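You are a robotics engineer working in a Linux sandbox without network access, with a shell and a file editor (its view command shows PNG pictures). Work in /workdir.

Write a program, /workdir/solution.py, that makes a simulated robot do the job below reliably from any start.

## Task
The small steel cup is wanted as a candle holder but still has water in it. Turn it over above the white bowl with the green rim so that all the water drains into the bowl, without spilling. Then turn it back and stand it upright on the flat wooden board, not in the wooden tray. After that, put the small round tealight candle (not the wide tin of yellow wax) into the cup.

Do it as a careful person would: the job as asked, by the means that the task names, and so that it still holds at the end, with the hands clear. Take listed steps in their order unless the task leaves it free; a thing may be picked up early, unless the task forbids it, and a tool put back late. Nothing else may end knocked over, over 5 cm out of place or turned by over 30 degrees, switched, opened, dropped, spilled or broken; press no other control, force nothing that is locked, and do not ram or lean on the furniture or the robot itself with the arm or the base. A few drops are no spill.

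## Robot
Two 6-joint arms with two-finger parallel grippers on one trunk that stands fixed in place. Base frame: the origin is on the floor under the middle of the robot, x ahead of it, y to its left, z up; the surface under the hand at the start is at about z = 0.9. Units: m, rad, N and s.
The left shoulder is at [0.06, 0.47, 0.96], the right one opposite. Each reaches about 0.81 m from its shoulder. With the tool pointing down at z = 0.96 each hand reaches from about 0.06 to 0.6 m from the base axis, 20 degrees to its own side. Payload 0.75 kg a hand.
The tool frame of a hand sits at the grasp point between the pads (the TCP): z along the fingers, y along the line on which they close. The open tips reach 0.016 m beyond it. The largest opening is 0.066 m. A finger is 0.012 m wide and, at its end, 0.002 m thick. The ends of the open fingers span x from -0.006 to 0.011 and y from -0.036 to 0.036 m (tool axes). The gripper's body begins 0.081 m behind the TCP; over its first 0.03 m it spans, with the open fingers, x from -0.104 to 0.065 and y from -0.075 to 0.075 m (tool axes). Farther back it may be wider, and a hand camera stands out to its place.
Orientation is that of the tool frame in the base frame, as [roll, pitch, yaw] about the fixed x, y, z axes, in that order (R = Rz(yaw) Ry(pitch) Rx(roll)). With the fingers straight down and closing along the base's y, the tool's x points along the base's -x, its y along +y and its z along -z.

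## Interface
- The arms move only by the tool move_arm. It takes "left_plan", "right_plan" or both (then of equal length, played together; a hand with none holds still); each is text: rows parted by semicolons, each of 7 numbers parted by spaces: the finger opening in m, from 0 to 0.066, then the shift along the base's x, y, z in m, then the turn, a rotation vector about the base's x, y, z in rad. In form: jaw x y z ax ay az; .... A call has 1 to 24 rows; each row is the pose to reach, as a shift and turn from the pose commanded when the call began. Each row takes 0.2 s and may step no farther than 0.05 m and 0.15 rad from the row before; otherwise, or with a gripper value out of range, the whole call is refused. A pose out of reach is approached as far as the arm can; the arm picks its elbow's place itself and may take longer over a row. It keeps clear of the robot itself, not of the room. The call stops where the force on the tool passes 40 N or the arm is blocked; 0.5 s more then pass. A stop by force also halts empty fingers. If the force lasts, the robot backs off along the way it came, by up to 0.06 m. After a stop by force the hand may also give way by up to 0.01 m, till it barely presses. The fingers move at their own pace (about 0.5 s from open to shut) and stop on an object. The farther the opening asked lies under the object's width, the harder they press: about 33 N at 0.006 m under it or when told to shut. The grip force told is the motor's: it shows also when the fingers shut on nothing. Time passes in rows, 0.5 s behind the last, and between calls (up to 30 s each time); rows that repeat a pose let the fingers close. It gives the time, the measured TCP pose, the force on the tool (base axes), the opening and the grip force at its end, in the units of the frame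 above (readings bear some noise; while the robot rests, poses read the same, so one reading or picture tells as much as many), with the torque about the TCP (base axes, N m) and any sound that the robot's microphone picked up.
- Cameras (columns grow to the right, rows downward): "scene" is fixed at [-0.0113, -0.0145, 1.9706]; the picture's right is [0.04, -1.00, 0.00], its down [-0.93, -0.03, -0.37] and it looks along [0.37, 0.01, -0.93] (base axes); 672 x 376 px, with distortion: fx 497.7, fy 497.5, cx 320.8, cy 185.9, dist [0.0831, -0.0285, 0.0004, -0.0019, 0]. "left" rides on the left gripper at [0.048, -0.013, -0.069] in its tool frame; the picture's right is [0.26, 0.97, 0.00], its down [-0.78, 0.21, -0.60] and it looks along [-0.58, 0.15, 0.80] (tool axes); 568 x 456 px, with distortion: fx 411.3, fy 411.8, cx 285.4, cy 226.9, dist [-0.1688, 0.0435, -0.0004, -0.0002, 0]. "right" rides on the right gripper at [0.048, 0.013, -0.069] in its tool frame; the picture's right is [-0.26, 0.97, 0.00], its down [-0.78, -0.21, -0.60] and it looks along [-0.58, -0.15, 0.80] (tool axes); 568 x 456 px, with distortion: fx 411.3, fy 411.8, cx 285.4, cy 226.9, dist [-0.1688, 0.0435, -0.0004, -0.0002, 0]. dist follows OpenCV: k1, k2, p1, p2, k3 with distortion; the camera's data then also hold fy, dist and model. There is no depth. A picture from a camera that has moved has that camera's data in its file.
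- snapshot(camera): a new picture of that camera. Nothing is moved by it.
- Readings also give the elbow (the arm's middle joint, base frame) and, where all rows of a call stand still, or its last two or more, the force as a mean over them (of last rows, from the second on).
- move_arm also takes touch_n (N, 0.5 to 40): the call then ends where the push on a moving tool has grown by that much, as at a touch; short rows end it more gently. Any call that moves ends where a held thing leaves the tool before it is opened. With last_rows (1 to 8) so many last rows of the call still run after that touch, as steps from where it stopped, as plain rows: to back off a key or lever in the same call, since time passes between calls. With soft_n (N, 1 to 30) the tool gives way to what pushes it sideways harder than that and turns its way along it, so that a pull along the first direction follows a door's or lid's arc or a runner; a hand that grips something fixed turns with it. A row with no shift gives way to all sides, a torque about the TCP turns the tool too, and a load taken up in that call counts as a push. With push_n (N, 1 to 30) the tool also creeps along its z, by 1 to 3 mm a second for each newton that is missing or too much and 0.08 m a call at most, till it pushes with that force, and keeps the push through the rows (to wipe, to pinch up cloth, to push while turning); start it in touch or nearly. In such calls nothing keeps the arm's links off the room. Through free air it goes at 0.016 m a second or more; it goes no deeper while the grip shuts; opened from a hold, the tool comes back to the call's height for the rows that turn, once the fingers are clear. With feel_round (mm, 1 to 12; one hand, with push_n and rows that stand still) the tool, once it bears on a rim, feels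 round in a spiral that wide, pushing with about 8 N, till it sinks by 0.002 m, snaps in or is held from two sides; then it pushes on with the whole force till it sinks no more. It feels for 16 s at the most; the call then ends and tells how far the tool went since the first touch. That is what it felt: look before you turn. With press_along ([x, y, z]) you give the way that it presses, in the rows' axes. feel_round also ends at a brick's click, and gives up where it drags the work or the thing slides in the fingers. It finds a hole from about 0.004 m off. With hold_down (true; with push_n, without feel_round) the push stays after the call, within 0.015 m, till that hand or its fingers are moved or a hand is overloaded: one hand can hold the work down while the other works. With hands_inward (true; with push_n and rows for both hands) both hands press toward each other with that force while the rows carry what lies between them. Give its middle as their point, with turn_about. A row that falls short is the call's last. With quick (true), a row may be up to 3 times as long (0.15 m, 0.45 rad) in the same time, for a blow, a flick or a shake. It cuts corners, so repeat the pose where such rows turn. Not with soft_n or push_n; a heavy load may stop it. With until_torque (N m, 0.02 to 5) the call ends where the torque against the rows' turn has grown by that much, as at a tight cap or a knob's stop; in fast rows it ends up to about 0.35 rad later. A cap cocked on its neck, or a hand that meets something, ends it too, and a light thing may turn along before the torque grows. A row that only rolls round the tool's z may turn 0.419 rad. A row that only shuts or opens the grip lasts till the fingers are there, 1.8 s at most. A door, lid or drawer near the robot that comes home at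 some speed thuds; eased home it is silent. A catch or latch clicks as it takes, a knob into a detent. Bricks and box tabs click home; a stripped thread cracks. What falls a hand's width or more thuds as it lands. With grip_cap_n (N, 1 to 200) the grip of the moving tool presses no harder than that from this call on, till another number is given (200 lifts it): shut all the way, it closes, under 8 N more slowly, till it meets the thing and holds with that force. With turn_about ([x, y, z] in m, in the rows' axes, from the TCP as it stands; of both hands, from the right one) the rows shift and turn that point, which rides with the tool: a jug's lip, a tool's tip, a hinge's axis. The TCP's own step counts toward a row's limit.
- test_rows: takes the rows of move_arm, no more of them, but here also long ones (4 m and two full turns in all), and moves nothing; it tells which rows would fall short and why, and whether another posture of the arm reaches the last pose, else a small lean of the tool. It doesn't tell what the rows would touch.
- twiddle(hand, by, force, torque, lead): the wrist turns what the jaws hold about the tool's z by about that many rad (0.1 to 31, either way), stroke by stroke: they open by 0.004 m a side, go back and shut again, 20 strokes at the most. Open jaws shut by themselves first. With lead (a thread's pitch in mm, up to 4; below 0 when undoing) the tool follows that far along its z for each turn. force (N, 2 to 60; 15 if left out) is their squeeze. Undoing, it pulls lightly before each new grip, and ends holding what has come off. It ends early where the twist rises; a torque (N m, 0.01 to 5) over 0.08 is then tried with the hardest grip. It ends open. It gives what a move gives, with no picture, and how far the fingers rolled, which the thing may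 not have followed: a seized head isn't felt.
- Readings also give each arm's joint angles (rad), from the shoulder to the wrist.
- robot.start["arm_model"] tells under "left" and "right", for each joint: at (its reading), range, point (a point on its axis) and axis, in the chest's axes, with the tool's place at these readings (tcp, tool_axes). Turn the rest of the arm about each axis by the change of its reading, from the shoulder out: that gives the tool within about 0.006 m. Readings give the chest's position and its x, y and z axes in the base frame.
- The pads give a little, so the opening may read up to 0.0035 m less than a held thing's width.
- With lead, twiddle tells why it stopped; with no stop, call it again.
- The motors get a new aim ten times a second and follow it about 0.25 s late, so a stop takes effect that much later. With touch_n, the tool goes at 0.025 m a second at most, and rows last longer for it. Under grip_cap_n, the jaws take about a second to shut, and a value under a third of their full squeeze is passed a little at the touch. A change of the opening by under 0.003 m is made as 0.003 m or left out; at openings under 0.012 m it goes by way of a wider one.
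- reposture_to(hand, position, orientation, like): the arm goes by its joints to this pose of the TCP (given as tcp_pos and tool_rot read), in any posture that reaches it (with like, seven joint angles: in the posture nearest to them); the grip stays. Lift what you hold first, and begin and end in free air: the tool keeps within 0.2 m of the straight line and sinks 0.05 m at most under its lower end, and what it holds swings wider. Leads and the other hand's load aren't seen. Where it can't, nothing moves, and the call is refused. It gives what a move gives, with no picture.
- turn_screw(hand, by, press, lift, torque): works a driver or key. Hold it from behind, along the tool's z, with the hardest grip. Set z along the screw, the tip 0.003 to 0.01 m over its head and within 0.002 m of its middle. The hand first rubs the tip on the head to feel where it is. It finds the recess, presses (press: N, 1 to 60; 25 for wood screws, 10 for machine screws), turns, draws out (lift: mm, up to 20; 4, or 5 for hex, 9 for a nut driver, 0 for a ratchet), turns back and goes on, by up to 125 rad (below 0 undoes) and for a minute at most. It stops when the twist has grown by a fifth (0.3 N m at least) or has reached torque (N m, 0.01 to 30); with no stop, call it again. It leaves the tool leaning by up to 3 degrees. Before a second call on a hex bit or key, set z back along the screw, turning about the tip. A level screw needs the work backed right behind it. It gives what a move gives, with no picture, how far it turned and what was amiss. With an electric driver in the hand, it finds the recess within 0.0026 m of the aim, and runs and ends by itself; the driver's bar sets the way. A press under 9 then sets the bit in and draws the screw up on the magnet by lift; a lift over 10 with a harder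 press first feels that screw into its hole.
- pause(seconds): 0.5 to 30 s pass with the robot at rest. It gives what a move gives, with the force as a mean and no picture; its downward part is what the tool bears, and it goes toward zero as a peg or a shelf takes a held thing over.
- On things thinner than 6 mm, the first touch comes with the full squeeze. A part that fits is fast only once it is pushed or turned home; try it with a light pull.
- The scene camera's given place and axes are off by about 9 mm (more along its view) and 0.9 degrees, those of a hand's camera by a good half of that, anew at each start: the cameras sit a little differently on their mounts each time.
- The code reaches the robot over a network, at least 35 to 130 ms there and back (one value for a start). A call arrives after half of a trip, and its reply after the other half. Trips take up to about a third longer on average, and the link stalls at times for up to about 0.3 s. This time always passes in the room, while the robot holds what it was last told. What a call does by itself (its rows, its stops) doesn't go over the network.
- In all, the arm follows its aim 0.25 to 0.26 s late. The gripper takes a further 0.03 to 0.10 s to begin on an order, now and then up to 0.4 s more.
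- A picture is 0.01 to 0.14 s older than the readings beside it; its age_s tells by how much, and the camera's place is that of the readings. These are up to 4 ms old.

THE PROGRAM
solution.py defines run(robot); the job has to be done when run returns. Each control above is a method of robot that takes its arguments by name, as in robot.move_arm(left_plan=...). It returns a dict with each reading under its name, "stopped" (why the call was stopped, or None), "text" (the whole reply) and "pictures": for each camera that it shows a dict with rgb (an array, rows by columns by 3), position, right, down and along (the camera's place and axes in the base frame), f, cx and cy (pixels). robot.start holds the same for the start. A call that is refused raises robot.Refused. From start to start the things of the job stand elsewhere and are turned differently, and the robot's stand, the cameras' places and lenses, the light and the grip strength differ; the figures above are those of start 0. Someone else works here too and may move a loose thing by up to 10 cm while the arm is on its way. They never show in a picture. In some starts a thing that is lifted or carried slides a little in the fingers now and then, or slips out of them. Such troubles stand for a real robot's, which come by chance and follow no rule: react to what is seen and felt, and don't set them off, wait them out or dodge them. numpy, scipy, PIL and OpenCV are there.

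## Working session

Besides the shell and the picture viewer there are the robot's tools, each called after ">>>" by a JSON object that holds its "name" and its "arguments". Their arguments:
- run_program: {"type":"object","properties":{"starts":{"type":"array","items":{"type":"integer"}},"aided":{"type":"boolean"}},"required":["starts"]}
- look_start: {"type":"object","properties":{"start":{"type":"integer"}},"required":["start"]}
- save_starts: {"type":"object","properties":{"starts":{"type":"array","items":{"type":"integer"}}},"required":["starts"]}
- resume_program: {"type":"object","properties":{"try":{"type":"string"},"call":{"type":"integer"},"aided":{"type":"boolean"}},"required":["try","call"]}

Start 0 reads:
clock: 0.0
left_tcp_pos: [0.3006, 0.4702, 1.1582]
left_tool_rot: [3.142, -0.007, 3.14]
left_wrist_force: [-0.5, 0.3, -0.1]
left_wrist_torque: [-0.03, 0.0, -0.02]
left_grip_width: 0.066
left_gripper_force: 0.0
left_joint angles: [-0.002, -0.335, 0.0, 1.585, 0.0, 1.901, -0.003]
left_elbow: [0.017, 0.4699, 1.2631]
right_tcp_pos: [0.3005, -0.4706, 1.1585]
right_tool_rot: [-3.14, -0.005, 3.14]
right_wrist_force: [-0.1, -0.5, -0.2]
right_wrist_torque: [0.03, 0.02, 0.04]
right_grip_width: 0.066
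right_gripper_force: 0.0
right_joint angles: [0.0, -0.337, 0.0, 1.583, -0.002, 1.901, 0.0]
right_elbow: [0.0169, -0.47, 1.263]
chest position: [0.0, 0.0, 0.9599]
chest axes: [[1.0, 0.0, 0.0], [0.0, 1.0, 0.0], [0.0, 0.0, 1.0]]
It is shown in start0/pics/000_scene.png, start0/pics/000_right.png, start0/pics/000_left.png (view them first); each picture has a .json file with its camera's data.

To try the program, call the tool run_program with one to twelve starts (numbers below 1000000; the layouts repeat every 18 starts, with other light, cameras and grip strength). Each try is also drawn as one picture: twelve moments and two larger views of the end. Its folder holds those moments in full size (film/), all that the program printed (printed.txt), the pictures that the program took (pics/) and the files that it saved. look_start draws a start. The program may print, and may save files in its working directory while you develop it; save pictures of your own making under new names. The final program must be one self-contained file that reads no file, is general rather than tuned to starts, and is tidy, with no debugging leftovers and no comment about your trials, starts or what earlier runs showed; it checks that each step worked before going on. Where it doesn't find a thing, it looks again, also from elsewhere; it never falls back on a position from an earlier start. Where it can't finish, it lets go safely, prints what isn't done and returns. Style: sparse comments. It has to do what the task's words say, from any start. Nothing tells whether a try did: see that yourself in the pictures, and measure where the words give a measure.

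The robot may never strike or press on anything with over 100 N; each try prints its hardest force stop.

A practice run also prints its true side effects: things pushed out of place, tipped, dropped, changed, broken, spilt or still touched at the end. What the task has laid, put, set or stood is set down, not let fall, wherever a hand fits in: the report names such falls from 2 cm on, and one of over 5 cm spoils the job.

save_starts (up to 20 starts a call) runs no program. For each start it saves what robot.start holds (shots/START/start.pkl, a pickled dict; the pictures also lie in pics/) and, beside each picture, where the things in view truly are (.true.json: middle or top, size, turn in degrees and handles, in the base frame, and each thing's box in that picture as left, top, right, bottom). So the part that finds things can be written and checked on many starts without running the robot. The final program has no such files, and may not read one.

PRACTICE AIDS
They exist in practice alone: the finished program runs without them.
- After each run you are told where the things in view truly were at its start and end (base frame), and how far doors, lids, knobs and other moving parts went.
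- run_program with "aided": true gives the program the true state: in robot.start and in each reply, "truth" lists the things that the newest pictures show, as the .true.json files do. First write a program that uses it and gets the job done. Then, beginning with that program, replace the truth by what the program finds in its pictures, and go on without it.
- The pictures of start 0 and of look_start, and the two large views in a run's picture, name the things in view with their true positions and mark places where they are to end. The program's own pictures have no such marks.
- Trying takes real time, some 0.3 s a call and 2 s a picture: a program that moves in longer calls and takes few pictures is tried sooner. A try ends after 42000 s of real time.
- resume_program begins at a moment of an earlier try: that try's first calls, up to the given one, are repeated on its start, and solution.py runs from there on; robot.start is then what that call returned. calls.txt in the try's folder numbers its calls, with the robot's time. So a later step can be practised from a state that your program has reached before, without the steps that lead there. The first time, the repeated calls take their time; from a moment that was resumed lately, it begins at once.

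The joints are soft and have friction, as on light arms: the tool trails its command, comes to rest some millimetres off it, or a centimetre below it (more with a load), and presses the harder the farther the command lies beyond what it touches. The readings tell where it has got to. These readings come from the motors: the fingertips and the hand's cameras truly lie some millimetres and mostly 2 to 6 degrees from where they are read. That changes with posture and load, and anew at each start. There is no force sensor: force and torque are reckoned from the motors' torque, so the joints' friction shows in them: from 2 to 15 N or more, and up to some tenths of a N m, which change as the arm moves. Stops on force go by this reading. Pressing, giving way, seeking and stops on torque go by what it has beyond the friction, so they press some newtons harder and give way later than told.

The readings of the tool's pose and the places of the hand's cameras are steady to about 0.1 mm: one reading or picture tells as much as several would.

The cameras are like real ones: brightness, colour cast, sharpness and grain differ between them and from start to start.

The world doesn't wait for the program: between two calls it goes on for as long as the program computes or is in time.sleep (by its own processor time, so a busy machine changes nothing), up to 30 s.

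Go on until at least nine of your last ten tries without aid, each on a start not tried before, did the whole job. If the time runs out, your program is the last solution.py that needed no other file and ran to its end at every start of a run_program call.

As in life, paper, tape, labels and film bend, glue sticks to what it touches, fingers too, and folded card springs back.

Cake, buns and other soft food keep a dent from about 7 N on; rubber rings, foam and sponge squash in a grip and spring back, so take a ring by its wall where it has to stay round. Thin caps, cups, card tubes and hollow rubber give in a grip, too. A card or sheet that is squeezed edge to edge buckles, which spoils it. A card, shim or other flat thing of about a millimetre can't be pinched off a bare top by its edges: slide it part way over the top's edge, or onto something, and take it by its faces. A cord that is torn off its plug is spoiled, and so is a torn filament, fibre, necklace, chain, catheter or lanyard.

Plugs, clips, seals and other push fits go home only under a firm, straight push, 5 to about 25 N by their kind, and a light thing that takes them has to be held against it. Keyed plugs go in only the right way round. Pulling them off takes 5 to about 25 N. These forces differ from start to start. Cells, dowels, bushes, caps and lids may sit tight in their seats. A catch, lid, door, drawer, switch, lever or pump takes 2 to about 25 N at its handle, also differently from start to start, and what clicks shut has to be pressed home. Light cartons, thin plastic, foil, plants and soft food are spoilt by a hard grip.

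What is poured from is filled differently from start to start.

```bash
cd /workdir; ls -laR . | head -50; cat start0/pics/*.json; nproc; free -g; python3 -c "import cv2, scipy, numpy, sys; print(cv2.__version__, scipy.__version__, numpy.__version__, sys.version)"; pip list 2>/dev/null
```

```text
.:
total 16
drwxr-xr-x  4 agent agent 4096 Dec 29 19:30 .
drwxr-xr-x 22 root  root  4096 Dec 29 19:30 ..
drwxr-xr-x  2 agent agent 4096 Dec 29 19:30 pics
drwxr-xr-x  3 agent agent 4096 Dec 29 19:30 start0

./pics:
total 8
drwxr-xr-x 2 agent agent 4096 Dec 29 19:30 .
drwxr-xr-x 4 agent agent 4096 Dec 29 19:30 ..

./start0:
total 12
drwxr-xr-x 3 agent agent 4096 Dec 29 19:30 .
drwxr-xr-x 4 agent agent 4096 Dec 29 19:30 ..
drwxr-xr-x 2 agent agent 4096 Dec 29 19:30 pics

./start0/pics:
total 964
drwxr-xr-x 2 agent agent   4096 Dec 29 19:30 .
drwxr-xr-x 3 agent agent   4096 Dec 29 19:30 ..
-rw-r--r-- 1 agent agent    277 Jan  1  1970 000_left.json
-rw-r--r-- 1 agent agent 329551 Jan  1  1970 000_left.png
-rw-r--r-- 1 agent agent    278 Jan  1  1970 000_right.json
-rw-r--r-- 1 agent agent 284368 Jan  1  1970 000_right.png
-rw-r--r-- 1 agent agent    278 Jan  1  1970 000_scene.json
-rw-r--r-- 1 agent agent 345021 Jan  1  1970 000_scene.png
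{"position": [0.2532, 0.4587, 1.2272], "right": [-0.2545, 0.967, 0.0005], "down": [0.7799, 0.2049, 0.5915], "along": [0.5719, 0.1509, -0.8064], "f": 411.3, "cx": 285.4, "cy": 226.9, "fy": 411.8, "dist": [-0.1688, 0.0435, -0.0004, -0.0002, 0], "model": "radial", "age_s": 0.026}{"position": [0.252, -0.4592, 1.2281], "right": [0.2582, 0.966, -0.0036], "down": [0.778, -0.2058, 0.5937], "along": [0.5728, -0.1561, -0.8047], "f": 411.3, "cx": 285.4, "cy": 226.9, "fy": 411.8, "dist": [-0.1688, 0.0435, -0.0004, -0.0002, 0], "model": "radial", "age_s": 0.054}{"position": [-0.0113, -0.0145, 1.9706], "right": [0.0361, -0.9993, 0.0], "down": [-0.9288, -0.0335, -0.3692], "along": [0.3689, 0.0133, -0.9294], "f": 497.7, "cx": 320.8, "cy": 185.9, "fy": 497.5, "dist": [0.0831, -0.0285, 0.0004, -0.0019, 0], "model": "radial", "age_s": 0.08}2
               total        used        free      shared  buff/cache   available
Mem:               3           0           3           0           0           3
Swap:              0           0           0
4.12.0 1.16.1 2.3.5 3.13.15 (main, Aug  5 2026, 12:25:43) [GCC 15.3.0]
```

View /workdir/start0/pics/000_scene.png

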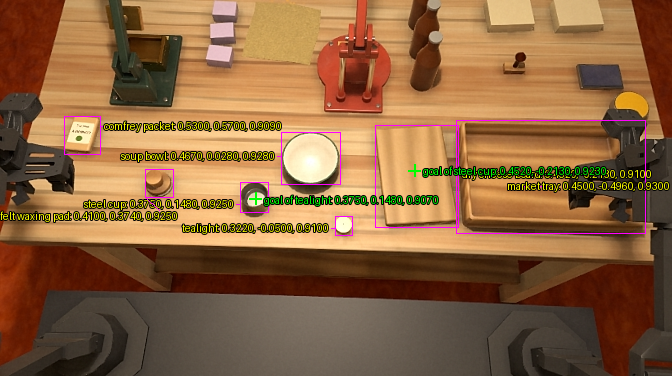

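View /workdir/start0/pics/000_right.png

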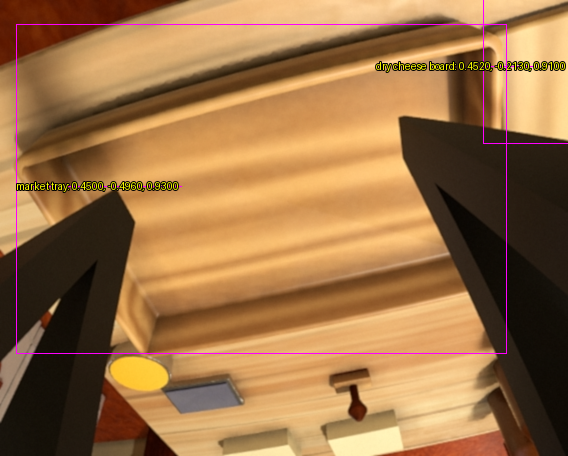

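View /workdir/start0/pics/000_left.png

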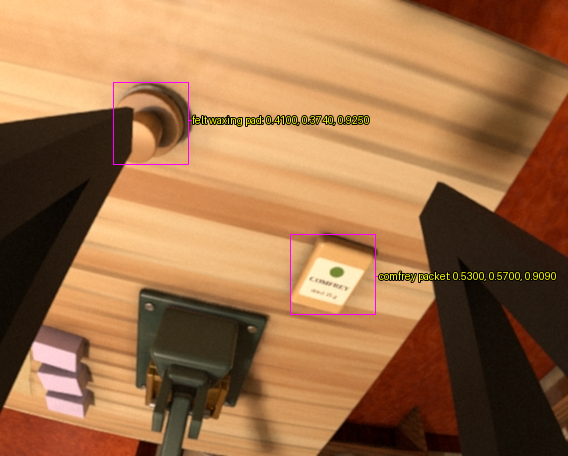

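>>> {"name": "save_starts", "arguments": {"starts": [0,1,2,3,4,5,6,7,8,9,10,11,12,13,14,15,16,17]}}

```text
shots/0: start.pkl, pics/000_scene.true.json, pics/000_right.true.json, pics/000_left.true.json
shots/1: start.pkl, pics/000_scene.true.json, pics/000_right.true.json, pics/000_left.true.json
shots/2: start.pkl, pics/000_scene.true.json, pics/000_right.true.json, pics/000_left.true.json
shots/3: start.pkl, pics/000_scene.true.json, pics/000_right.true.json, pics/000_left.true.json
shots/4: start.pkl, pics/000_scene.true.json, pics/000_right.true.json, pics/000_left.true.json
shots/5: start.pkl, pics/000_scene.true.json, pics/000_right.true.json, pics/000_left.true.json
shots/6: start.pkl, pics/000_scene.true.json, pics/000_right.true.json, pics/000_left.true.json
shots/7: start.pkl, pics/000_scene.true.json, pics/000_right.true.json, pics/000_left.true.json
shots/8: start.pkl, pics/000_scene.true.json, pics/000_right.true.json, pics/000_left.true.json
shots/9: start.pkl, pics/000_scene.true.json, pics/000_right.true.json, pics/000_left.true.json
shots/10: start.pkl, pics/000_scene.true.json, pics/000_right.true.json, pics/000_left.true.json
shots/11: start.pkl, pics/000_scene.true.json, pics/000_right.true.json, pics/000_left.true.json
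shots/12: start.pkl, pics/000_scene.true.json, pics/000_right.true.json, pics/000_left.true.json
shots/13: start.pkl, pics/000_scene.true.json, pics/000_right.true.json, pics/000_left.true.json
shots/14: start.pkl, pics/000_scene.true.json, pics/000_right.true.json, pics/000_left.true.json
shots/15: start.pkl, pics/000_scene.true.json, pics/000_right.true.json, pics/000_left.true.json
shots/16: start.pkl, pics/000_scene.true.json, pics/000_right.true.json, pics/000_left.true.json
shots/17: start.pkl, pics/000_scene.true.json, pics/000_right.true.json, pics/000_left.true.json
```

```bash
cd /workdir; ls -R shots/0; cat shots/0/pics/000_scene.true.json; echo; python3 -c "
import pickle, pprint
d=pickle.load(open('shots/0/start.pkl','rb'))
for k,v in d.items():
    if k=='pictures':
        for c,p in v.items(): print(c,{a:(b.shape if a=='rgb' else b) for a,b in p.items()})
    else:
        print(k, end=': '); pprint.pprint(v,width=160)
"
```

```text
shots/0:
pics
start.pkl

shots/0/pics:
000_left.json
000_left.png
000_left.true.json
000_right.json
000_right.png
000_right.true.json
000_scene.json
000_scene.png
000_scene.true.json
{"time_s": 0.0, "things": [{"name": "steel cup", "centre": [0.375, 0.148, 0.925], "size": [0.06, 0.06, 0.05], "yaw": 165.0, "tilt": 0, "foot_top_z": [0.9, 0.95], "box": [240, 182, 268, 212]}, {"name": "soup bowl", "centre": [0.467, 0.028, 0.928], "size": [0.13, 0.124, 0.056], "yaw": -8.0, "tilt": 0, "foot_top_z": [0.9, 0.956], "box": [281, 132, 340, 184]}, {"name": "dry cheese board", "centre": [0.452, -0.213, 0.91], "size": [0.24, 0.16, 0.02], "yaw": 6.0, "tilt": 0, "foot_top_z": [0.9, 0.92], "box": [375, 125, 458, 227]}, {"name": "tealight", "centre": [0.322, -0.05, 0.91], "size": [0.038, 0.038, 0.02], "yaw": -126.0, "tilt": 0, "foot_top_z": [0.9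, 0.92], "box": [335, 216, 352, 235]}, {"name": "felt waxing pad", "centre": [0.41, 0.374, 0.925], "size": [0.06, 0.06, 0.05], "yaw": 97.0, "tilt": 0, "foot_top_z": [0.9, 0.95], "box": [145, 169, 173, 197]}, {"name": "market tray", "centre": [0.45, -0.496, 0.93], "size": [0.36, 0.24, 0.06], "yaw": 90.0, "tilt": 0, "foot_top_z": [0.9, 0.96], "box": [456, 120, 645, 233]}, {"name": "comfrey packet", "centre": [0.53, 0.57, 0.909], "size": [0.06, 0.09, 0.018], "yaw": 86.0, "tilt": 0, "foot_top_z": [0.9, 0.918], "box": [64, 116, 100, 154]}]}
stopped: None
text: ('clock: 0.0\n'
 'left_tcp_pos: [0.3006, 0.4702, 1.1582]\n'
 'left_tool_rot: [3.142, -0.007, 3.14]\n'
 'left_wrist_force: [-0.5, 0.3, -0.1]\n'
 'left_wrist_torque: [-0.03, 0.0, -0.02]\n'
 'left_grip_width: 0.066\n'
 'left_gripper_force: 0.0\n'
 'left_joint angles: [-0.002, -0.335, 0.0, 1.585, 0.0, 1.901, -0.003]\n'
 'left_elbow: [0.017, 0.4699, 1.2631]\n'
 'right_tcp_pos: [0.3005, -0.4706, 1.1585]\n'
 'right_tool_rot: [-3.14, -0.005, 3.14]\n'
 'right_wrist_force: [-0.1, -0.5, -0.2]\n'
 'right_wrist_torque: [0.03, 0.02, 0.04]\n'
 'right_grip_width: 0.066\n'
 'right_gripper_force: 0.0\n'
 'right_joint angles: [0.0, -0.337, 0.0, 1.583, -0.002, 1.901, 0.0]\n'
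 'right_elbow: [0.0169, -0.47, 1.263]\n'
 'chest position: [0.0, 0.0, 0.9599]\n'
 'chest axes: [[1.0, 0.0, 0.0], [0.0, 1.0, 0.0], [0.0, 0.0, 1.0]]')
clock: 0.0
left_tcp_pos: [0.3006, 0.4702, 1.1582]
left_tool_rot: [3.142, -0.007, 3.14]
left_wrist_force: [-0.5, 0.3, -0.1]
left_wrist_torque: [-0.03, 0.0, -0.02]
left_grip_width: 0.066
left_gripper_force: 0.0
left_joint angles: [-0.002, -0.335, 0.0, 1.585, 0.0, 1.901, -0.003]
left_elbow: [0.017, 0.4699, 1.2631]
right_tcp_pos: [0.3005, -0.4706, 1.1585]
right_tool_rot: [-3.14, -0.005, 3.14]
right_wrist_force: [-0.1, -0.5, -0.2]
right_wrist_torque: [0.03, 0.02, 0.04]
right_grip_width: 0.066
right_gripper_force: 0.0
right_joint angles: [0.0, -0.337, 0.0, 1.583, -0.002, 1.901, 0.0]
right_elbow: [0.0169, -0.47, 1.263]
chest position: [0.0, 0.0, 0.9599]
chest axes: [[1.0, 0.0, 0.0], [0.0, 1.0, 0.0], [0.0, 0.0, 1.0]]
scene {'position': array([-0.0113, -0.0145,  1.9706]), 'right': array([ 0.0361, -0.9993,  0.    ]), 'down': array([-0.9288, -0.0335, -0.3692]), 'along': array([ 0.3689,  0.0133, -0.9294]), 'f': 497.7, 'cx': 320.8, 'cy': 185.9, 'fy': 497.5, 'dist': array([ 0.0831, -0.0285,  0.0004, -0.0019,  0.    ]), 'model': 'radial', 'age_s': 0.08, 'rgb': (376, 672, 3)}
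right {'position': array([ 0.252 , -0.4592,  1.2281]), 'right': array([ 0.2582,  0.966 , -0.0036]), 'down': array([ 0.778 , -0.2058,  0.5937]), 'along': array([ 0.5728, -0.1561, -0.8047]), 'f': 411.3, 'cx': 285.4, 'cy': 226.9, 'fy': 411.8, 'dist': array([-0.1688,  0.0435, -0.0004, -0.0002,  0.    ]), 'model': 'radial', 'age_s': 0.054, 'rgb': (456, 568, 3)}
left {'position': array([0.2532, 0.4587, 1.2272]), 'right': array([-2.545e-01,  9.670e-01,  5.000e-04]), 'down': array([0.7799, 0.2049, 0.5915]), 'along': array([ 0.5719,  0.1509, -0.8064]), 'f': 411.3, 'cx': 285.4, 'cy': 226.9, 'fy': 411.8, 'dist': array([-0.1688,  0.0435, -0.0004, -0.0002,  0.    ]), 'model': 'radial', 'age_s': 0.026, 'rgb': (456, 568, 3)}
arm_model: {'left': {'at': [-0.00175, -0.33598, 0.0, 1.58458, 0.0007, 1.90084, -0.00332],
          'axis': [[0.0, 0.0, -1.0],
                   [-0.0017, 1.0, 0.0],
                   [0.0, 0.0, 0.0],
                   [-0.0017, 1.0, 0.0],
                   [-0.9486, -0.0017, -0.3166],
                   [-0.0015, 1.0, -0.0007],
                   [0.0079, 0.0007, 1.0]],
          'point': [[0.06, 0.47, -0.048],
                    [0.06, 0.47, 0.0],
                    [0.06, 0.47, 0.0],
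                    [0.0173, 0.4699, 0.3029],
                    [0.207, 0.4703, 0.3662],
                    [0.3019, 0.4704, 0.3978],
                    [0.3011, 0.4703, 0.2931]],
          'range': [[-3.05433, 3.05433], [-1.81514, 1.22173], [0.0, 0.0], [0.03491, 3.10669], [-3.05433, 3.05433], [-1.8326, 2.19911], [-3.05433, 3.05433]],
          'slides': [False, False, False, False, False, False, False],
          'tcp': [0.3004, 0.4703, 0.1981],
          'tool_axes': [[-1.0, 0.001, 0.0071], [0.001, 1.0, -0.0007], [-0.0071, -0.0007, -1.0]]},
 'right': {'at': [-0.00052, -0.33632, 0.0, 1.58371, -0.00244, 1.90066, 0.0],
           'axis': [[0.0, 0.0, 1.0],
                    [0.0005, 1.0, 0.0],
                    [0.0, 0.0, 0.0],
                    [0.0005, 1.0, 0.0],
                    [0.9482, -0.0005, 0.3178],
                    [0.0013, 1.0, -0.0023],
                    [-0.0065, -0.0023, -1.0]],
           'point': [[0.06, -0.47, -0.0481],
                     [0.06, -0.47, 0.0],
                     [0.06, -0.47, 0.0],
                     [0.0172, -0.47, 0.3028],
                     [0.2068, -0.4701, 0.3664],
                     [0.3016, -0.4701, 0.3982],
                     [0.301, -0.4704, 0.2934]],
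           'range': [[-3.05433, 3.05433], [-1.81514, 1.22173], [0.0, 0.0], [0.03491, 3.10669], [-3.05433, 3.05433], [-1.8326, 2.19911], [-3.05433, 3.05433]],
           'slides': [False, False, False, False, False, False, False],
           'tcp': [0.3004, -0.4706, 0.1984],
           'tool_axes': [[-1.0, 0.0021, 0.0057], [0.0021, 1.0, -0.0023], [-0.0057, -0.0023, -1.0]]}}
```

```bash
cd /workdir; python3 -c "
import json,pickle,numpy as np,cv2
ims=[]
for s in range(18):
    t=json.load(open(f'shots/{s}/pics/000_scene.true.json'))
    d=pickle.load(open(f'shots/{s}/start.pkl','rb'))
    print(s, d['left_tcp_pos'],d['right_tcp_pos'],d['chest position'], d['pictures']['scene']['position'], d['pictures']['scene']['f'])
    for x in t['things']: print('   ',x['name'],x['centre'],x['size'],x['yaw'],x['foot_top_z'])
    im=d['pictures']['scene']['rgb'][:,:,::-1].copy()
    cv2.putText(im,str(s),(5,370),0,0.8,(255,255,255),2)
    ims.append(im)
for k in range(3):
    cv2.imwrite(f'/tmp/m{k}.png',np.vstack([np.hstack(ims[6*k+2*i:6*k+2*i+2]) for i in range(3)]))
"
```

```text
0 [0.3006, 0.4702, 1.1582] [0.3005, -0.4706, 1.1585] [0.0, 0.0, 0.9599] [-0.0113 -0.0145  1.9706] 497.7
    steel cup [0.375, 0.148, 0.925] [0.06, 0.06, 0.05] 165.0 [0.9, 0.95]
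    soup bowl [0.467, 0.028, 0.928] [0.13, 0.124, 0.056] -8.0 [0.9, 0.956]
    dry cheese board [0.452, -0.213, 0.91] [0.24, 0.16, 0.02] 6.0 [0.9, 0.92]
    tealight [0.322, -0.05, 0.91] [0.038, 0.038, 0.02] -126.0 [0.9, 0.92]
    felt waxing pad [0.41, 0.374, 0.925] [0.06, 0.06, 0.05] 97.0 [0.9, 0.95]
    market tray [0.45, -0.496, 0.93] [0.36, 0.24, 0.06] 90.0 [0.9, 0.96]
    comfrey packet [0.53, 0.57, 0.909] [0.06, 0.09, 0.018] 86.0 [0.9, 0.918]
1 [0.2499, 0.1481, 1.2027] [0.3007, -0.4702, 1.1582] [-0.0, -0.0001, 0.96] [ 0.6449 -0.1834  1.9414] 458.9
    steel cup [0.389, 0.182, 0.925] [0.06, 0.06, 0.05] 178.0 [0.9, 0.95]
    soup bowl [0.545, 0.202, 0.928] [0.13, 0.124, 0.056] 122.0 [0.9, 0.956]
    dry cheese board [0.428, -0.168, 0.91] [0.24, 0.16, 0.02] -178.0 [0.9, 0.92]
    tealight [0.342, -0.022, 0.91] [0.038, 0.038, 0.02] -142.0 [0.9, 0.92]
    market tray [0.449, -0.5, 0.93] [0.36, 0.24, 0.06] 90.0 [0.9, 0.96]
    felt waxing pad [0.409, 0.37, 0.925] [0.06, 0.06, 0.05] 97.0 [0.9, 0.95]
    cider bottle [0.66, -0.29, 0.988] [0.058, 0.058, 0.176] 92.0 [0.9, 1.076]
2 [0.3007, 0.4699, 1.1972] [0.2821, -0.2144, 1.2022] [-0.0001, 0.0001, 0.9602] [0.6944 0.0453 2.0219] 509.6
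    steel cup [0.456, 0.11, 0.925] [0.06, 0.06, 0.05] -87.0 [0.9, 0.95]
    soup bowl [0.502, -0.09, 0.928] [0.13, 0.124, 0.056] -87.0 [0.9, 0.956]
    dry cheese board [0.364, -0.321, 0.91] [0.24, 0.16, 0.02] 159.0 [0.9, 0.92]
    tealight [0.28, -0.149, 0.91] [0.038, 0.038, 0.02] -144.0 [0.9, 0.92]
    comfrey packet [0.48, 0.32, 0.909] [0.06, 0.09, 0.018] 86.0 [0.9, 0.918]
    felt waxing pad [0.36, 0.219, 0.925] [0.06, 0.06, 0.05] 97.0 [0.9, 0.95]Traceback (most recent call last):
  File "<string>", line 8, in <module>
    for x in t['things']: print('   ',x['name'],x['centre'],x['size'],x['yaw'],x['foot_top_z'])
                                                            ~^^^^^^^^
KeyError: 'size'
```

View /tmp/m0.png

```text
The path /tmp/m0.png does not exist. Please provide a valid path.
```

View /tmp/m1.png

```text
The path /tmp/m1.png does not exist. Please provide a valid path.
```

View /tmp/m2.png

```text
The path /tmp/m2.png does not exist. Please provide a valid path.
```

```bash
cd /workdir; python3 -c "
import json,pickle,numpy as np,cv2
ims=[]
for s in range(18):
    t=json.load(open(f'shots/{s}/pics/000_scene.true.json'))
    d=pickle.load(open(f'shots/{s}/start.pkl','rb'))
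    print(s, d['left_tcp_pos'],d['right_tcp_pos'], d['pictures']['scene']['position'], d['pictures']['scene']['f'])
    for x in t['things']: 
        if 'size' in x: print('   ',x['name'],x['centre'],x['size'] if s==3 or x['name'] not in ('steel cup','soup bowl','dry cheese board','tealight') else '',x['yaw'])
        else: print('   ',x)
    im=d['pictures']['scene']['rgb'][:,:,::-1].copy()
    cv2.putText(im,str(s),(5,370),0,0.8,(255,255,255),2)
    ims.append(im)
for k in range(3):
    cv2.imwrite(f'/tmp/m{k}.png',np.vstack([np.hstack(ims[6*k+2*i:6*k+2*i+2]) for i in range(3)]))
"
```

```text
0 [0.3006, 0.4702, 1.1582] [0.3005, -0.4706, 1.1585] [-0.0113 -0.0145  1.9706] 497.7
    steel cup [0.375, 0.148, 0.925]  165.0
    soup bowl [0.467, 0.028, 0.928]  -8.0
    dry cheese board [0.452, -0.213, 0.91]  6.0
    tealight [0.322, -0.05, 0.91]  -126.0
    felt waxing pad [0.41, 0.374, 0.925] [0.06, 0.06, 0.05] 97.0
    market tray [0.45, -0.496, 0.93] [0.36, 0.24, 0.06] 90.0
    comfrey packet [0.53, 0.57, 0.909] [0.06, 0.09, 0.018] 86.0
1 [0.2499, 0.1481, 1.2027] [0.3007, -0.4702, 1.1582] [ 0.6449 -0.1834  1.9414] 458.9
    steel cup [0.389, 0.182, 0.925]  178.0
    soup bowl [0.545, 0.202, 0.928]  122.0
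    dry cheese board [0.428, -0.168, 0.91]  -178.0
    tealight [0.342, -0.022, 0.91]  -142.0
    market tray [0.449, -0.5, 0.93] [0.36, 0.24, 0.06] 90.0
    felt waxing pad [0.409, 0.37, 0.925] [0.06, 0.06, 0.05] 97.0
    cider bottle [0.66, -0.29, 0.988] [0.058, 0.058, 0.176] 92.0
2 [0.3007, 0.4699, 1.1972] [0.2821, -0.2144, 1.2022] [0.6944 0.0453 2.0219] 509.6
    steel cup [0.456, 0.11, 0.925]  -87.0
    soup bowl [0.502, -0.09, 0.928]  -87.0
    dry cheese board [0.364, -0.321, 0.91]  159.0
    tealight [0.28, -0.149, 0.91]  -144.0
    comfrey packet [0.48, 0.32, 0.909] [0.06, 0.09, 0.018] 86.0
    felt waxing pad [0.36, 0.219, 0.925] [0.06, 0.06, 0.05] 97.0
    {'name': 'bottle capper lever', 'centre': [0.703, -0.32, 1.244], 'handles': [[0.772, -0.32, 1.332]], 'moves': 'turns', 'axis': [0.0, 1.0, 0.0], 'pivot': [0.605, -0.32, 1.133], 'now': -0.0, 'shut_open': [0.0, 53.0], 'box': [42, 319, 99, 385]}
3 [0.2785, 0.2189, 1.2029] [0.3007, -0.4698, 1.1584] [ 0.306  -0.4222  1.9458] 412.2
    steel cup [0.467, 0.26, 0.925] [0.06, 0.06, 0.05] -101.0
    soup bowl [0.458, 0.113, 0.928] [0.13, 0.124, 0.056] 156.0
    dry cheese board [0.417, -0.165, 0.91] [0.24, 0.16, 0.02] -71.0
    tealight [0.285, 0.027, 0.91] [0.038, 0.038, 0.02] 68.0
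    market tray [0.37, -0.5, 0.93] [0.36, 0.24, 0.06] 90.0
    felt waxing pad [0.33, 0.37, 0.925] [0.06, 0.06, 0.05] 97.0
    open board wax tin [0.56, -0.73, 0.912] [0.08, 0.08, 0.024] -90.0
    cider bottle [0.66, -0.29, 0.988] [0.058, 0.058, 0.176] 92.0
4 [0.3005, 0.4701, 1.1577] [0.3005, -0.4694, 1.1583] [ 6.3370e-01 -1.8000e-03  1.9849e+00] 434.1
    steel cup [0.283, 0.146, 0.925]  -27.0
    soup bowl [0.532, 0.072, 0.928]  144.0
    dry cheese board [0.337, -0.26, 0.91]  -167.0
    tealight [0.509, -0.099, 0.91]  29.0
    market tray [0.4, -0.58, 0.93] [0.36, 0.24, 0.06] 90.0
    felt waxing pad [0.36, 0.29, 0.925] [0.06, 0.06, 0.05] 97.0
    comfrey packet [0.48, 0.52, 0.909] [0.06, 0.09, 0.018] 86.0
    {'name': 'soap press lever', 'centre': [0.701, 0.4, 1.113], 'handles': [[0.772, 0.4, 1.214]], 'moves': 'turns', 'axis': [0.0, 1.0, 0.0], 'pivot': [0.605, 0.4, 1.015], 'now': -0.0, 'shut_open': [0.0, 53.0], 'box': [503, 326, 549, 383]}
    cider bottle [0.66, -0.29, 0.988] [0.058, 0.058, 0.176] 92.0
5 [0.2706, 0.2287, 1.203] [0.3004, -0.4695, 1.1581] [ 0.5205 -0.2053  1.9564] 474.9
    steel cup [0.386, 0.261, 0.925]  -24.0
    soup bowl [0.513, 0.085, 0.928]  -168.0
    dry cheese board [0.355, -0.11, 0.91]  1.0
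    tealight [0.255, 0.056, 0.91]  135.0
    market tray [0.337, -0.55, 0.93] [0.36, 0.24, 0.06] 90.0
    felt waxing pad [0.297, 0.32, 0.925] [0.06, 0.06, 0.05] 97.0
    cider bottle [0.66, -0.34, 0.988] [0.058, 0.058, 0.176] 92.0
    comfrey packet [0.48, 0.47, 0.909] [0.06, 0.09, 0.018] 86.0
6 [0.2525, 0.1423, 1.2019] [0.3007, -0.4703, 1.1581] [ 0.5223 -0.2071  1.9449] 368.2
    steel cup [0.389, 0.22, 0.925]  -48.0
    soup bowl [0.492, -0.059, 0.928]  -5.0
    dry cheese board [0.411, -0.248, 0.91]  177.0
    tealight [0.368, -0.014, 0.91]  78.0
    market tray [0.45, -0.533, 0.93] [0.36, 0.24, 0.06] 90.0
    felt waxing pad [0.41, 0.337, 0.925] [0.06, 0.06, 0.05] 97.0
7 [0.3021, 0.1864, 1.2017] [0.3005, -0.4701, 1.1584] [ 0.1223 -0.074   1.9406] 509.6
    steel cup [0.323, 0.199, 0.925]  -174.0
    soup bowl [0.435, 0.057, 0.928]  127.0
    dry cheese board [0.388, -0.193, 0.91]  -77.0
    tealight [0.292, 0.085, 0.91]  173.0
    market tray [0.4, -0.521, 0.93] [0.36, 0.24, 0.06] 90.0
    felt waxing pad [0.36, 0.349, 0.925] [0.06, 0.06, 0.05] 97.0
8 [0.3009, 0.4701, 1.1583] [0.2941, -0.1977, 1.2022] [0.499  0.0915 2.0425] 509.6
    steel cup [0.37, 0.075, 0.925]  -74.0
    soup bowl [0.529, 0.031, 0.928]  159.0
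    dry cheese board [0.347, -0.296, 0.91]  -176.0
    tealight [0.368, -0.138, 0.91]  -108.0
    comfrey packet [0.48, 0.42, 0.909] [0.06, 0.09, 0.018] 86.0
    felt waxing pad [0.36, 0.238, 0.925] [0.06, 0.06, 0.05] 97.0
    {'name': 'bottle capper lever', 'centre': [0.703, -0.22, 1.244], 'handles': [[0.772, -0.22, 1.332]], 'moves': 'turns', 'axis': [0.0, 1.0, 0.0], 'pivot': [0.605, -0.22, 1.133], 'now': -0.0, 'shut_open': [0.0, 53.0], 'box': [-32, 244, 164, 364]}
    {'name': 'soap press lever', 'centre': [0.701, 0.3, 1.113], 'handles': [[0.772, 0.3, 1.214]], 'moves': 'turns', 'axis': [0.0, 1.0, 0.0], 'pivot': [0.605, 0.3, 1.015], 'now': -0.0, 'shut_open': [0.0, 53.0]}
9 [0.3051, 0.2874, 1.2029] [0.3006, -0.4699, 1.1589] [ 0.6462 -0.1334  1.8814] 454.8
    steel cup [0.308, 0.178, 0.925]  100.0
    soup bowl [0.474, 0.135, 0.928]  49.0
    dry cheese board [0.347, -0.119, 0.91]  151.0
    tealight [0.316, 0.105, 0.91]  28.0
    market tray [0.353, -0.45, 0.93] [0.36, 0.24, 0.06] 90.0
    felt waxing pad [0.313, 0.42, 0.925] [0.06, 0.06, 0.05] 97.0
    open board wax tin [0.543, -0.68, 0.912] [0.08, 0.08, 0.024] -90.0
    {'name': 'soap press lever', 'centre': [0.701, 0.45, 1.113], 'handles': [[0.772, 0.45, 1.214]], 'moves': 'turns', 'axis': [0.0, 1.0, 0.0], 'pivot': [0.605, 0.45, 1.015], 'now': -0.0, 'shut_open': [0.0, 53.0], 'box': [644, 327, 678, 387]}
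    comfrey packet [0.48, 0.57, 0.909] [0.06, 0.09, 0.018] 86.0
    ink pad [0.633, -0.63, 0.906] [0.1, 0.07, 0.013] 90.0
10 [0.2876, 0.2075, 1.203] [0.3008, -0.4707, 1.1584] [ 0.6499 -0.1924  1.9026] 417.5
    steel cup [0.298, 0.196, 0.925]  -49.0
    soup bowl [0.522, 0.097, 0.928]  -114.0
    dry cheese board [0.388, -0.161, 0.91]  2.0
    tealight [0.394, 0.035, 0.91]  -132.0
    market tray [0.338, -0.5, 0.93] [0.36, 0.24, 0.06] 90.0
    felt waxing pad [0.298, 0.37, 0.925] [0.06, 0.06, 0.05] 97.0
    open board wax tin [0.528, -0.73, 0.912] [0.08, 0.08, 0.024] -90.0
11 [0.2834, 0.2138, 1.2022] [0.3003, -0.4704, 1.1584] [ 0.6036 -0.0198  1.9177] 491.9
    steel cup [0.362, 0.153, 0.925]  11.0
    soup bowl [0.491, 0.176, 0.928]  4.0
    dry cheese board [0.348, -0.115, 0.91]  87.0
    tealight [0.312, 0.052, 0.91]  174.0
    market tray [0.4, -0.449, 0.93] [0.36, 0.24, 0.06] 90.0
    felt waxing pad [0.36, 0.421, 0.925] [0.06, 0.06, 0.05] 97.0
    open board wax tin [0.59, -0.679, 0.912] [0.08, 0.08, 0.024] -90.0
    cider bottle [0.66, -0.29, 0.988] [0.058, 0.058, 0.176] 92.0
12 [0.3008, 0.2912, 1.2029] [0.3002, -0.4697, 1.1581] [ 0.4625 -0.2183  1.9486] 378.6
    steel cup [0.244, 0.226, 0.925]  -91.0
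    soup bowl [0.535, 0.156, 0.928]  79.0
    dry cheese board [0.327, -0.176, 0.91]  -27.0
    tealight [0.401, 0.106, 0.91]  79.0
    market tray [0.373, -0.5, 0.93] [0.36, 0.24, 0.06] 90.0
    felt waxing pad [0.333, 0.37, 0.925] [0.06, 0.06, 0.05] 97.0
    comfrey packet [0.48, 0.52, 0.909] [0.06, 0.09, 0.018] 86.0
    {'name': 'soap press lever', 'centre': [0.701, 0.4, 1.113], 'handles': [[0.772, 0.4, 1.214]], 'moves': 'turns', 'axis': [0.0, 1.0, 0.0], 'pivot': [0.605, 0.4, 1.015], 'now': -0.0, 'shut_open': [0.0, 53.0], 'box': [475, 112, 631, 147]}
    open board wax tin [0.563, -0.73, 0.912] [0.08, 0.08, 0.024] -90.0
    cider bottle [0.66, -0.29, 0.988] [0.058, 0.058, 0.176] 92.0
13 [0.277, 0.2216, 1.2026] [0.3002, -0.4701, 1.158] [ 0.53  -0.303  1.948] 375.3
    steel cup [0.343, 0.225, 0.925]  28.0
    soup bowl [0.567, 0.175, 0.928]  -46.0
    dry cheese board [0.401, -0.212, 0.91]  164.0
    tealight [0.305, -0.049, 0.91]  -3.0
    market tray [0.4, -0.53, 0.93] [0.36, 0.24, 0.06] 90.0
    felt waxing pad [0.36, 0.34, 0.925] [0.06, 0.06, 0.05] 97.0
14 [0.3028, 0.289, 1.2023] [0.3, -0.4703, 1.1588] [0.4874 0.0487 2.0384] 484.8
    steel cup [0.565, 0.328, 0.925]  89.0
    soup bowl [0.546, 0.123, 0.928]  154.0
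    dry cheese board [0.403, -0.109, 0.91]  -150.0
    tealight [0.29, 0.107, 0.91]  -70.0
    market tray [0.437, -0.45, 0.93] [0.36, 0.24, 0.06] 90.0
    felt waxing pad [0.397, 0.42, 0.925] [0.06, 0.06, 0.05] 97.0
    {'name': 'soap press lever', 'centre': [0.701, 0.45, 1.113], 'handles': [[0.772, 0.45, 1.214]], 'moves': 'turns', 'axis': [0.0, 1.0, 0.0], 'pivot': [0.605, 0.45, 1.015], 'now': -0.0, 'shut_open': [0.0, 53.0], 'box': [502, 221, 639, 345]}
    comfrey packet [0.48, 0.57, 0.909] [0.06, 0.09, 0.018] 86.0
15 [0.249, 0.1482, 1.2016] [0.3006, -0.4699, 1.1584] [ 0.56   -0.1523  1.9577] 399.4
    steel cup [0.374, 0.18, 0.925]  -57.0
    soup bowl [0.583, 0.073, 0.928]  -146.0
    dry cheese board [0.404, -0.186, 0.91]  -26.0
    tealight [0.397, -0.011, 0.91]  -72.0
    market tray [0.433, -0.55, 0.93] [0.36, 0.24, 0.06] 90.0
    felt waxing pad [0.393, 0.32, 0.925] [0.06, 0.06, 0.05] 97.0
    cider bottle [0.66, -0.34, 0.988] [0.058, 0.058, 0.176] 92.0
16 [0.3004, 0.4701, 1.1579] [0.2993, -0.1905, 1.2025] [0.0905 0.1841 2.0347] 509.6
    steel cup [0.406, 0.021, 0.925]  14.0
    soup bowl [0.54, 0.114, 0.928]  10.0
    dry cheese board [0.4, -0.231, 0.91]  82.0
    tealight [0.242, -0.095, 0.91]  -104.0
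    comfrey packet [0.48, 0.47, 0.909] [0.06, 0.09, 0.018] 86.0
    felt waxing pad [0.36, 0.288, 0.925] [0.06, 0.06, 0.05] 97.0
    {'name': 'bottle capper lever', 'centre': [0.703, -0.17, 1.244], 'handles': [[0.772, -0.17, 1.332]], 'moves': 'turns', 'axis': [0.0, 1.0, 0.0], 'pivot': [0.605, -0.17, 1.133], 'now': -0.0, 'shut_open': [0.0, 53.0], 'box': [253, -9, 301, 43]}
    {'name': 'soap press lever', 'centre': [0.701, 0.35, 1.113], 'handles': [[0.772, 0.35, 1.214]], 'moves': 'turns', 'axis': [0.0, 1.0, 0.0], 'pivot': [0.605, 0.35, 1.015], 'now': -0.0, 'shut_open': [0.0, 53.0], 'box': [-36, 76, 106, 217]}
17 [0.2584, 0.1326, 1.2012] [0.3004, -0.4704, 1.1587] [ 0.3775 -0.0376  2.0175] 430.8
    steel cup [0.507, 0.273, 0.925]  5.0
    soup bowl [0.468, 0.1, 0.928]  114.0
    dry cheese board [0.392, -0.247, 0.91]  4.0
    tealight [0.323, -0.105, 0.91]  -62.0
    market tray [0.45, -0.532, 0.93] [0.36, 0.24, 0.06] 90.0
    felt waxing pad [0.41, 0.338, 0.925] [0.06, 0.06, 0.05] 97.0
```

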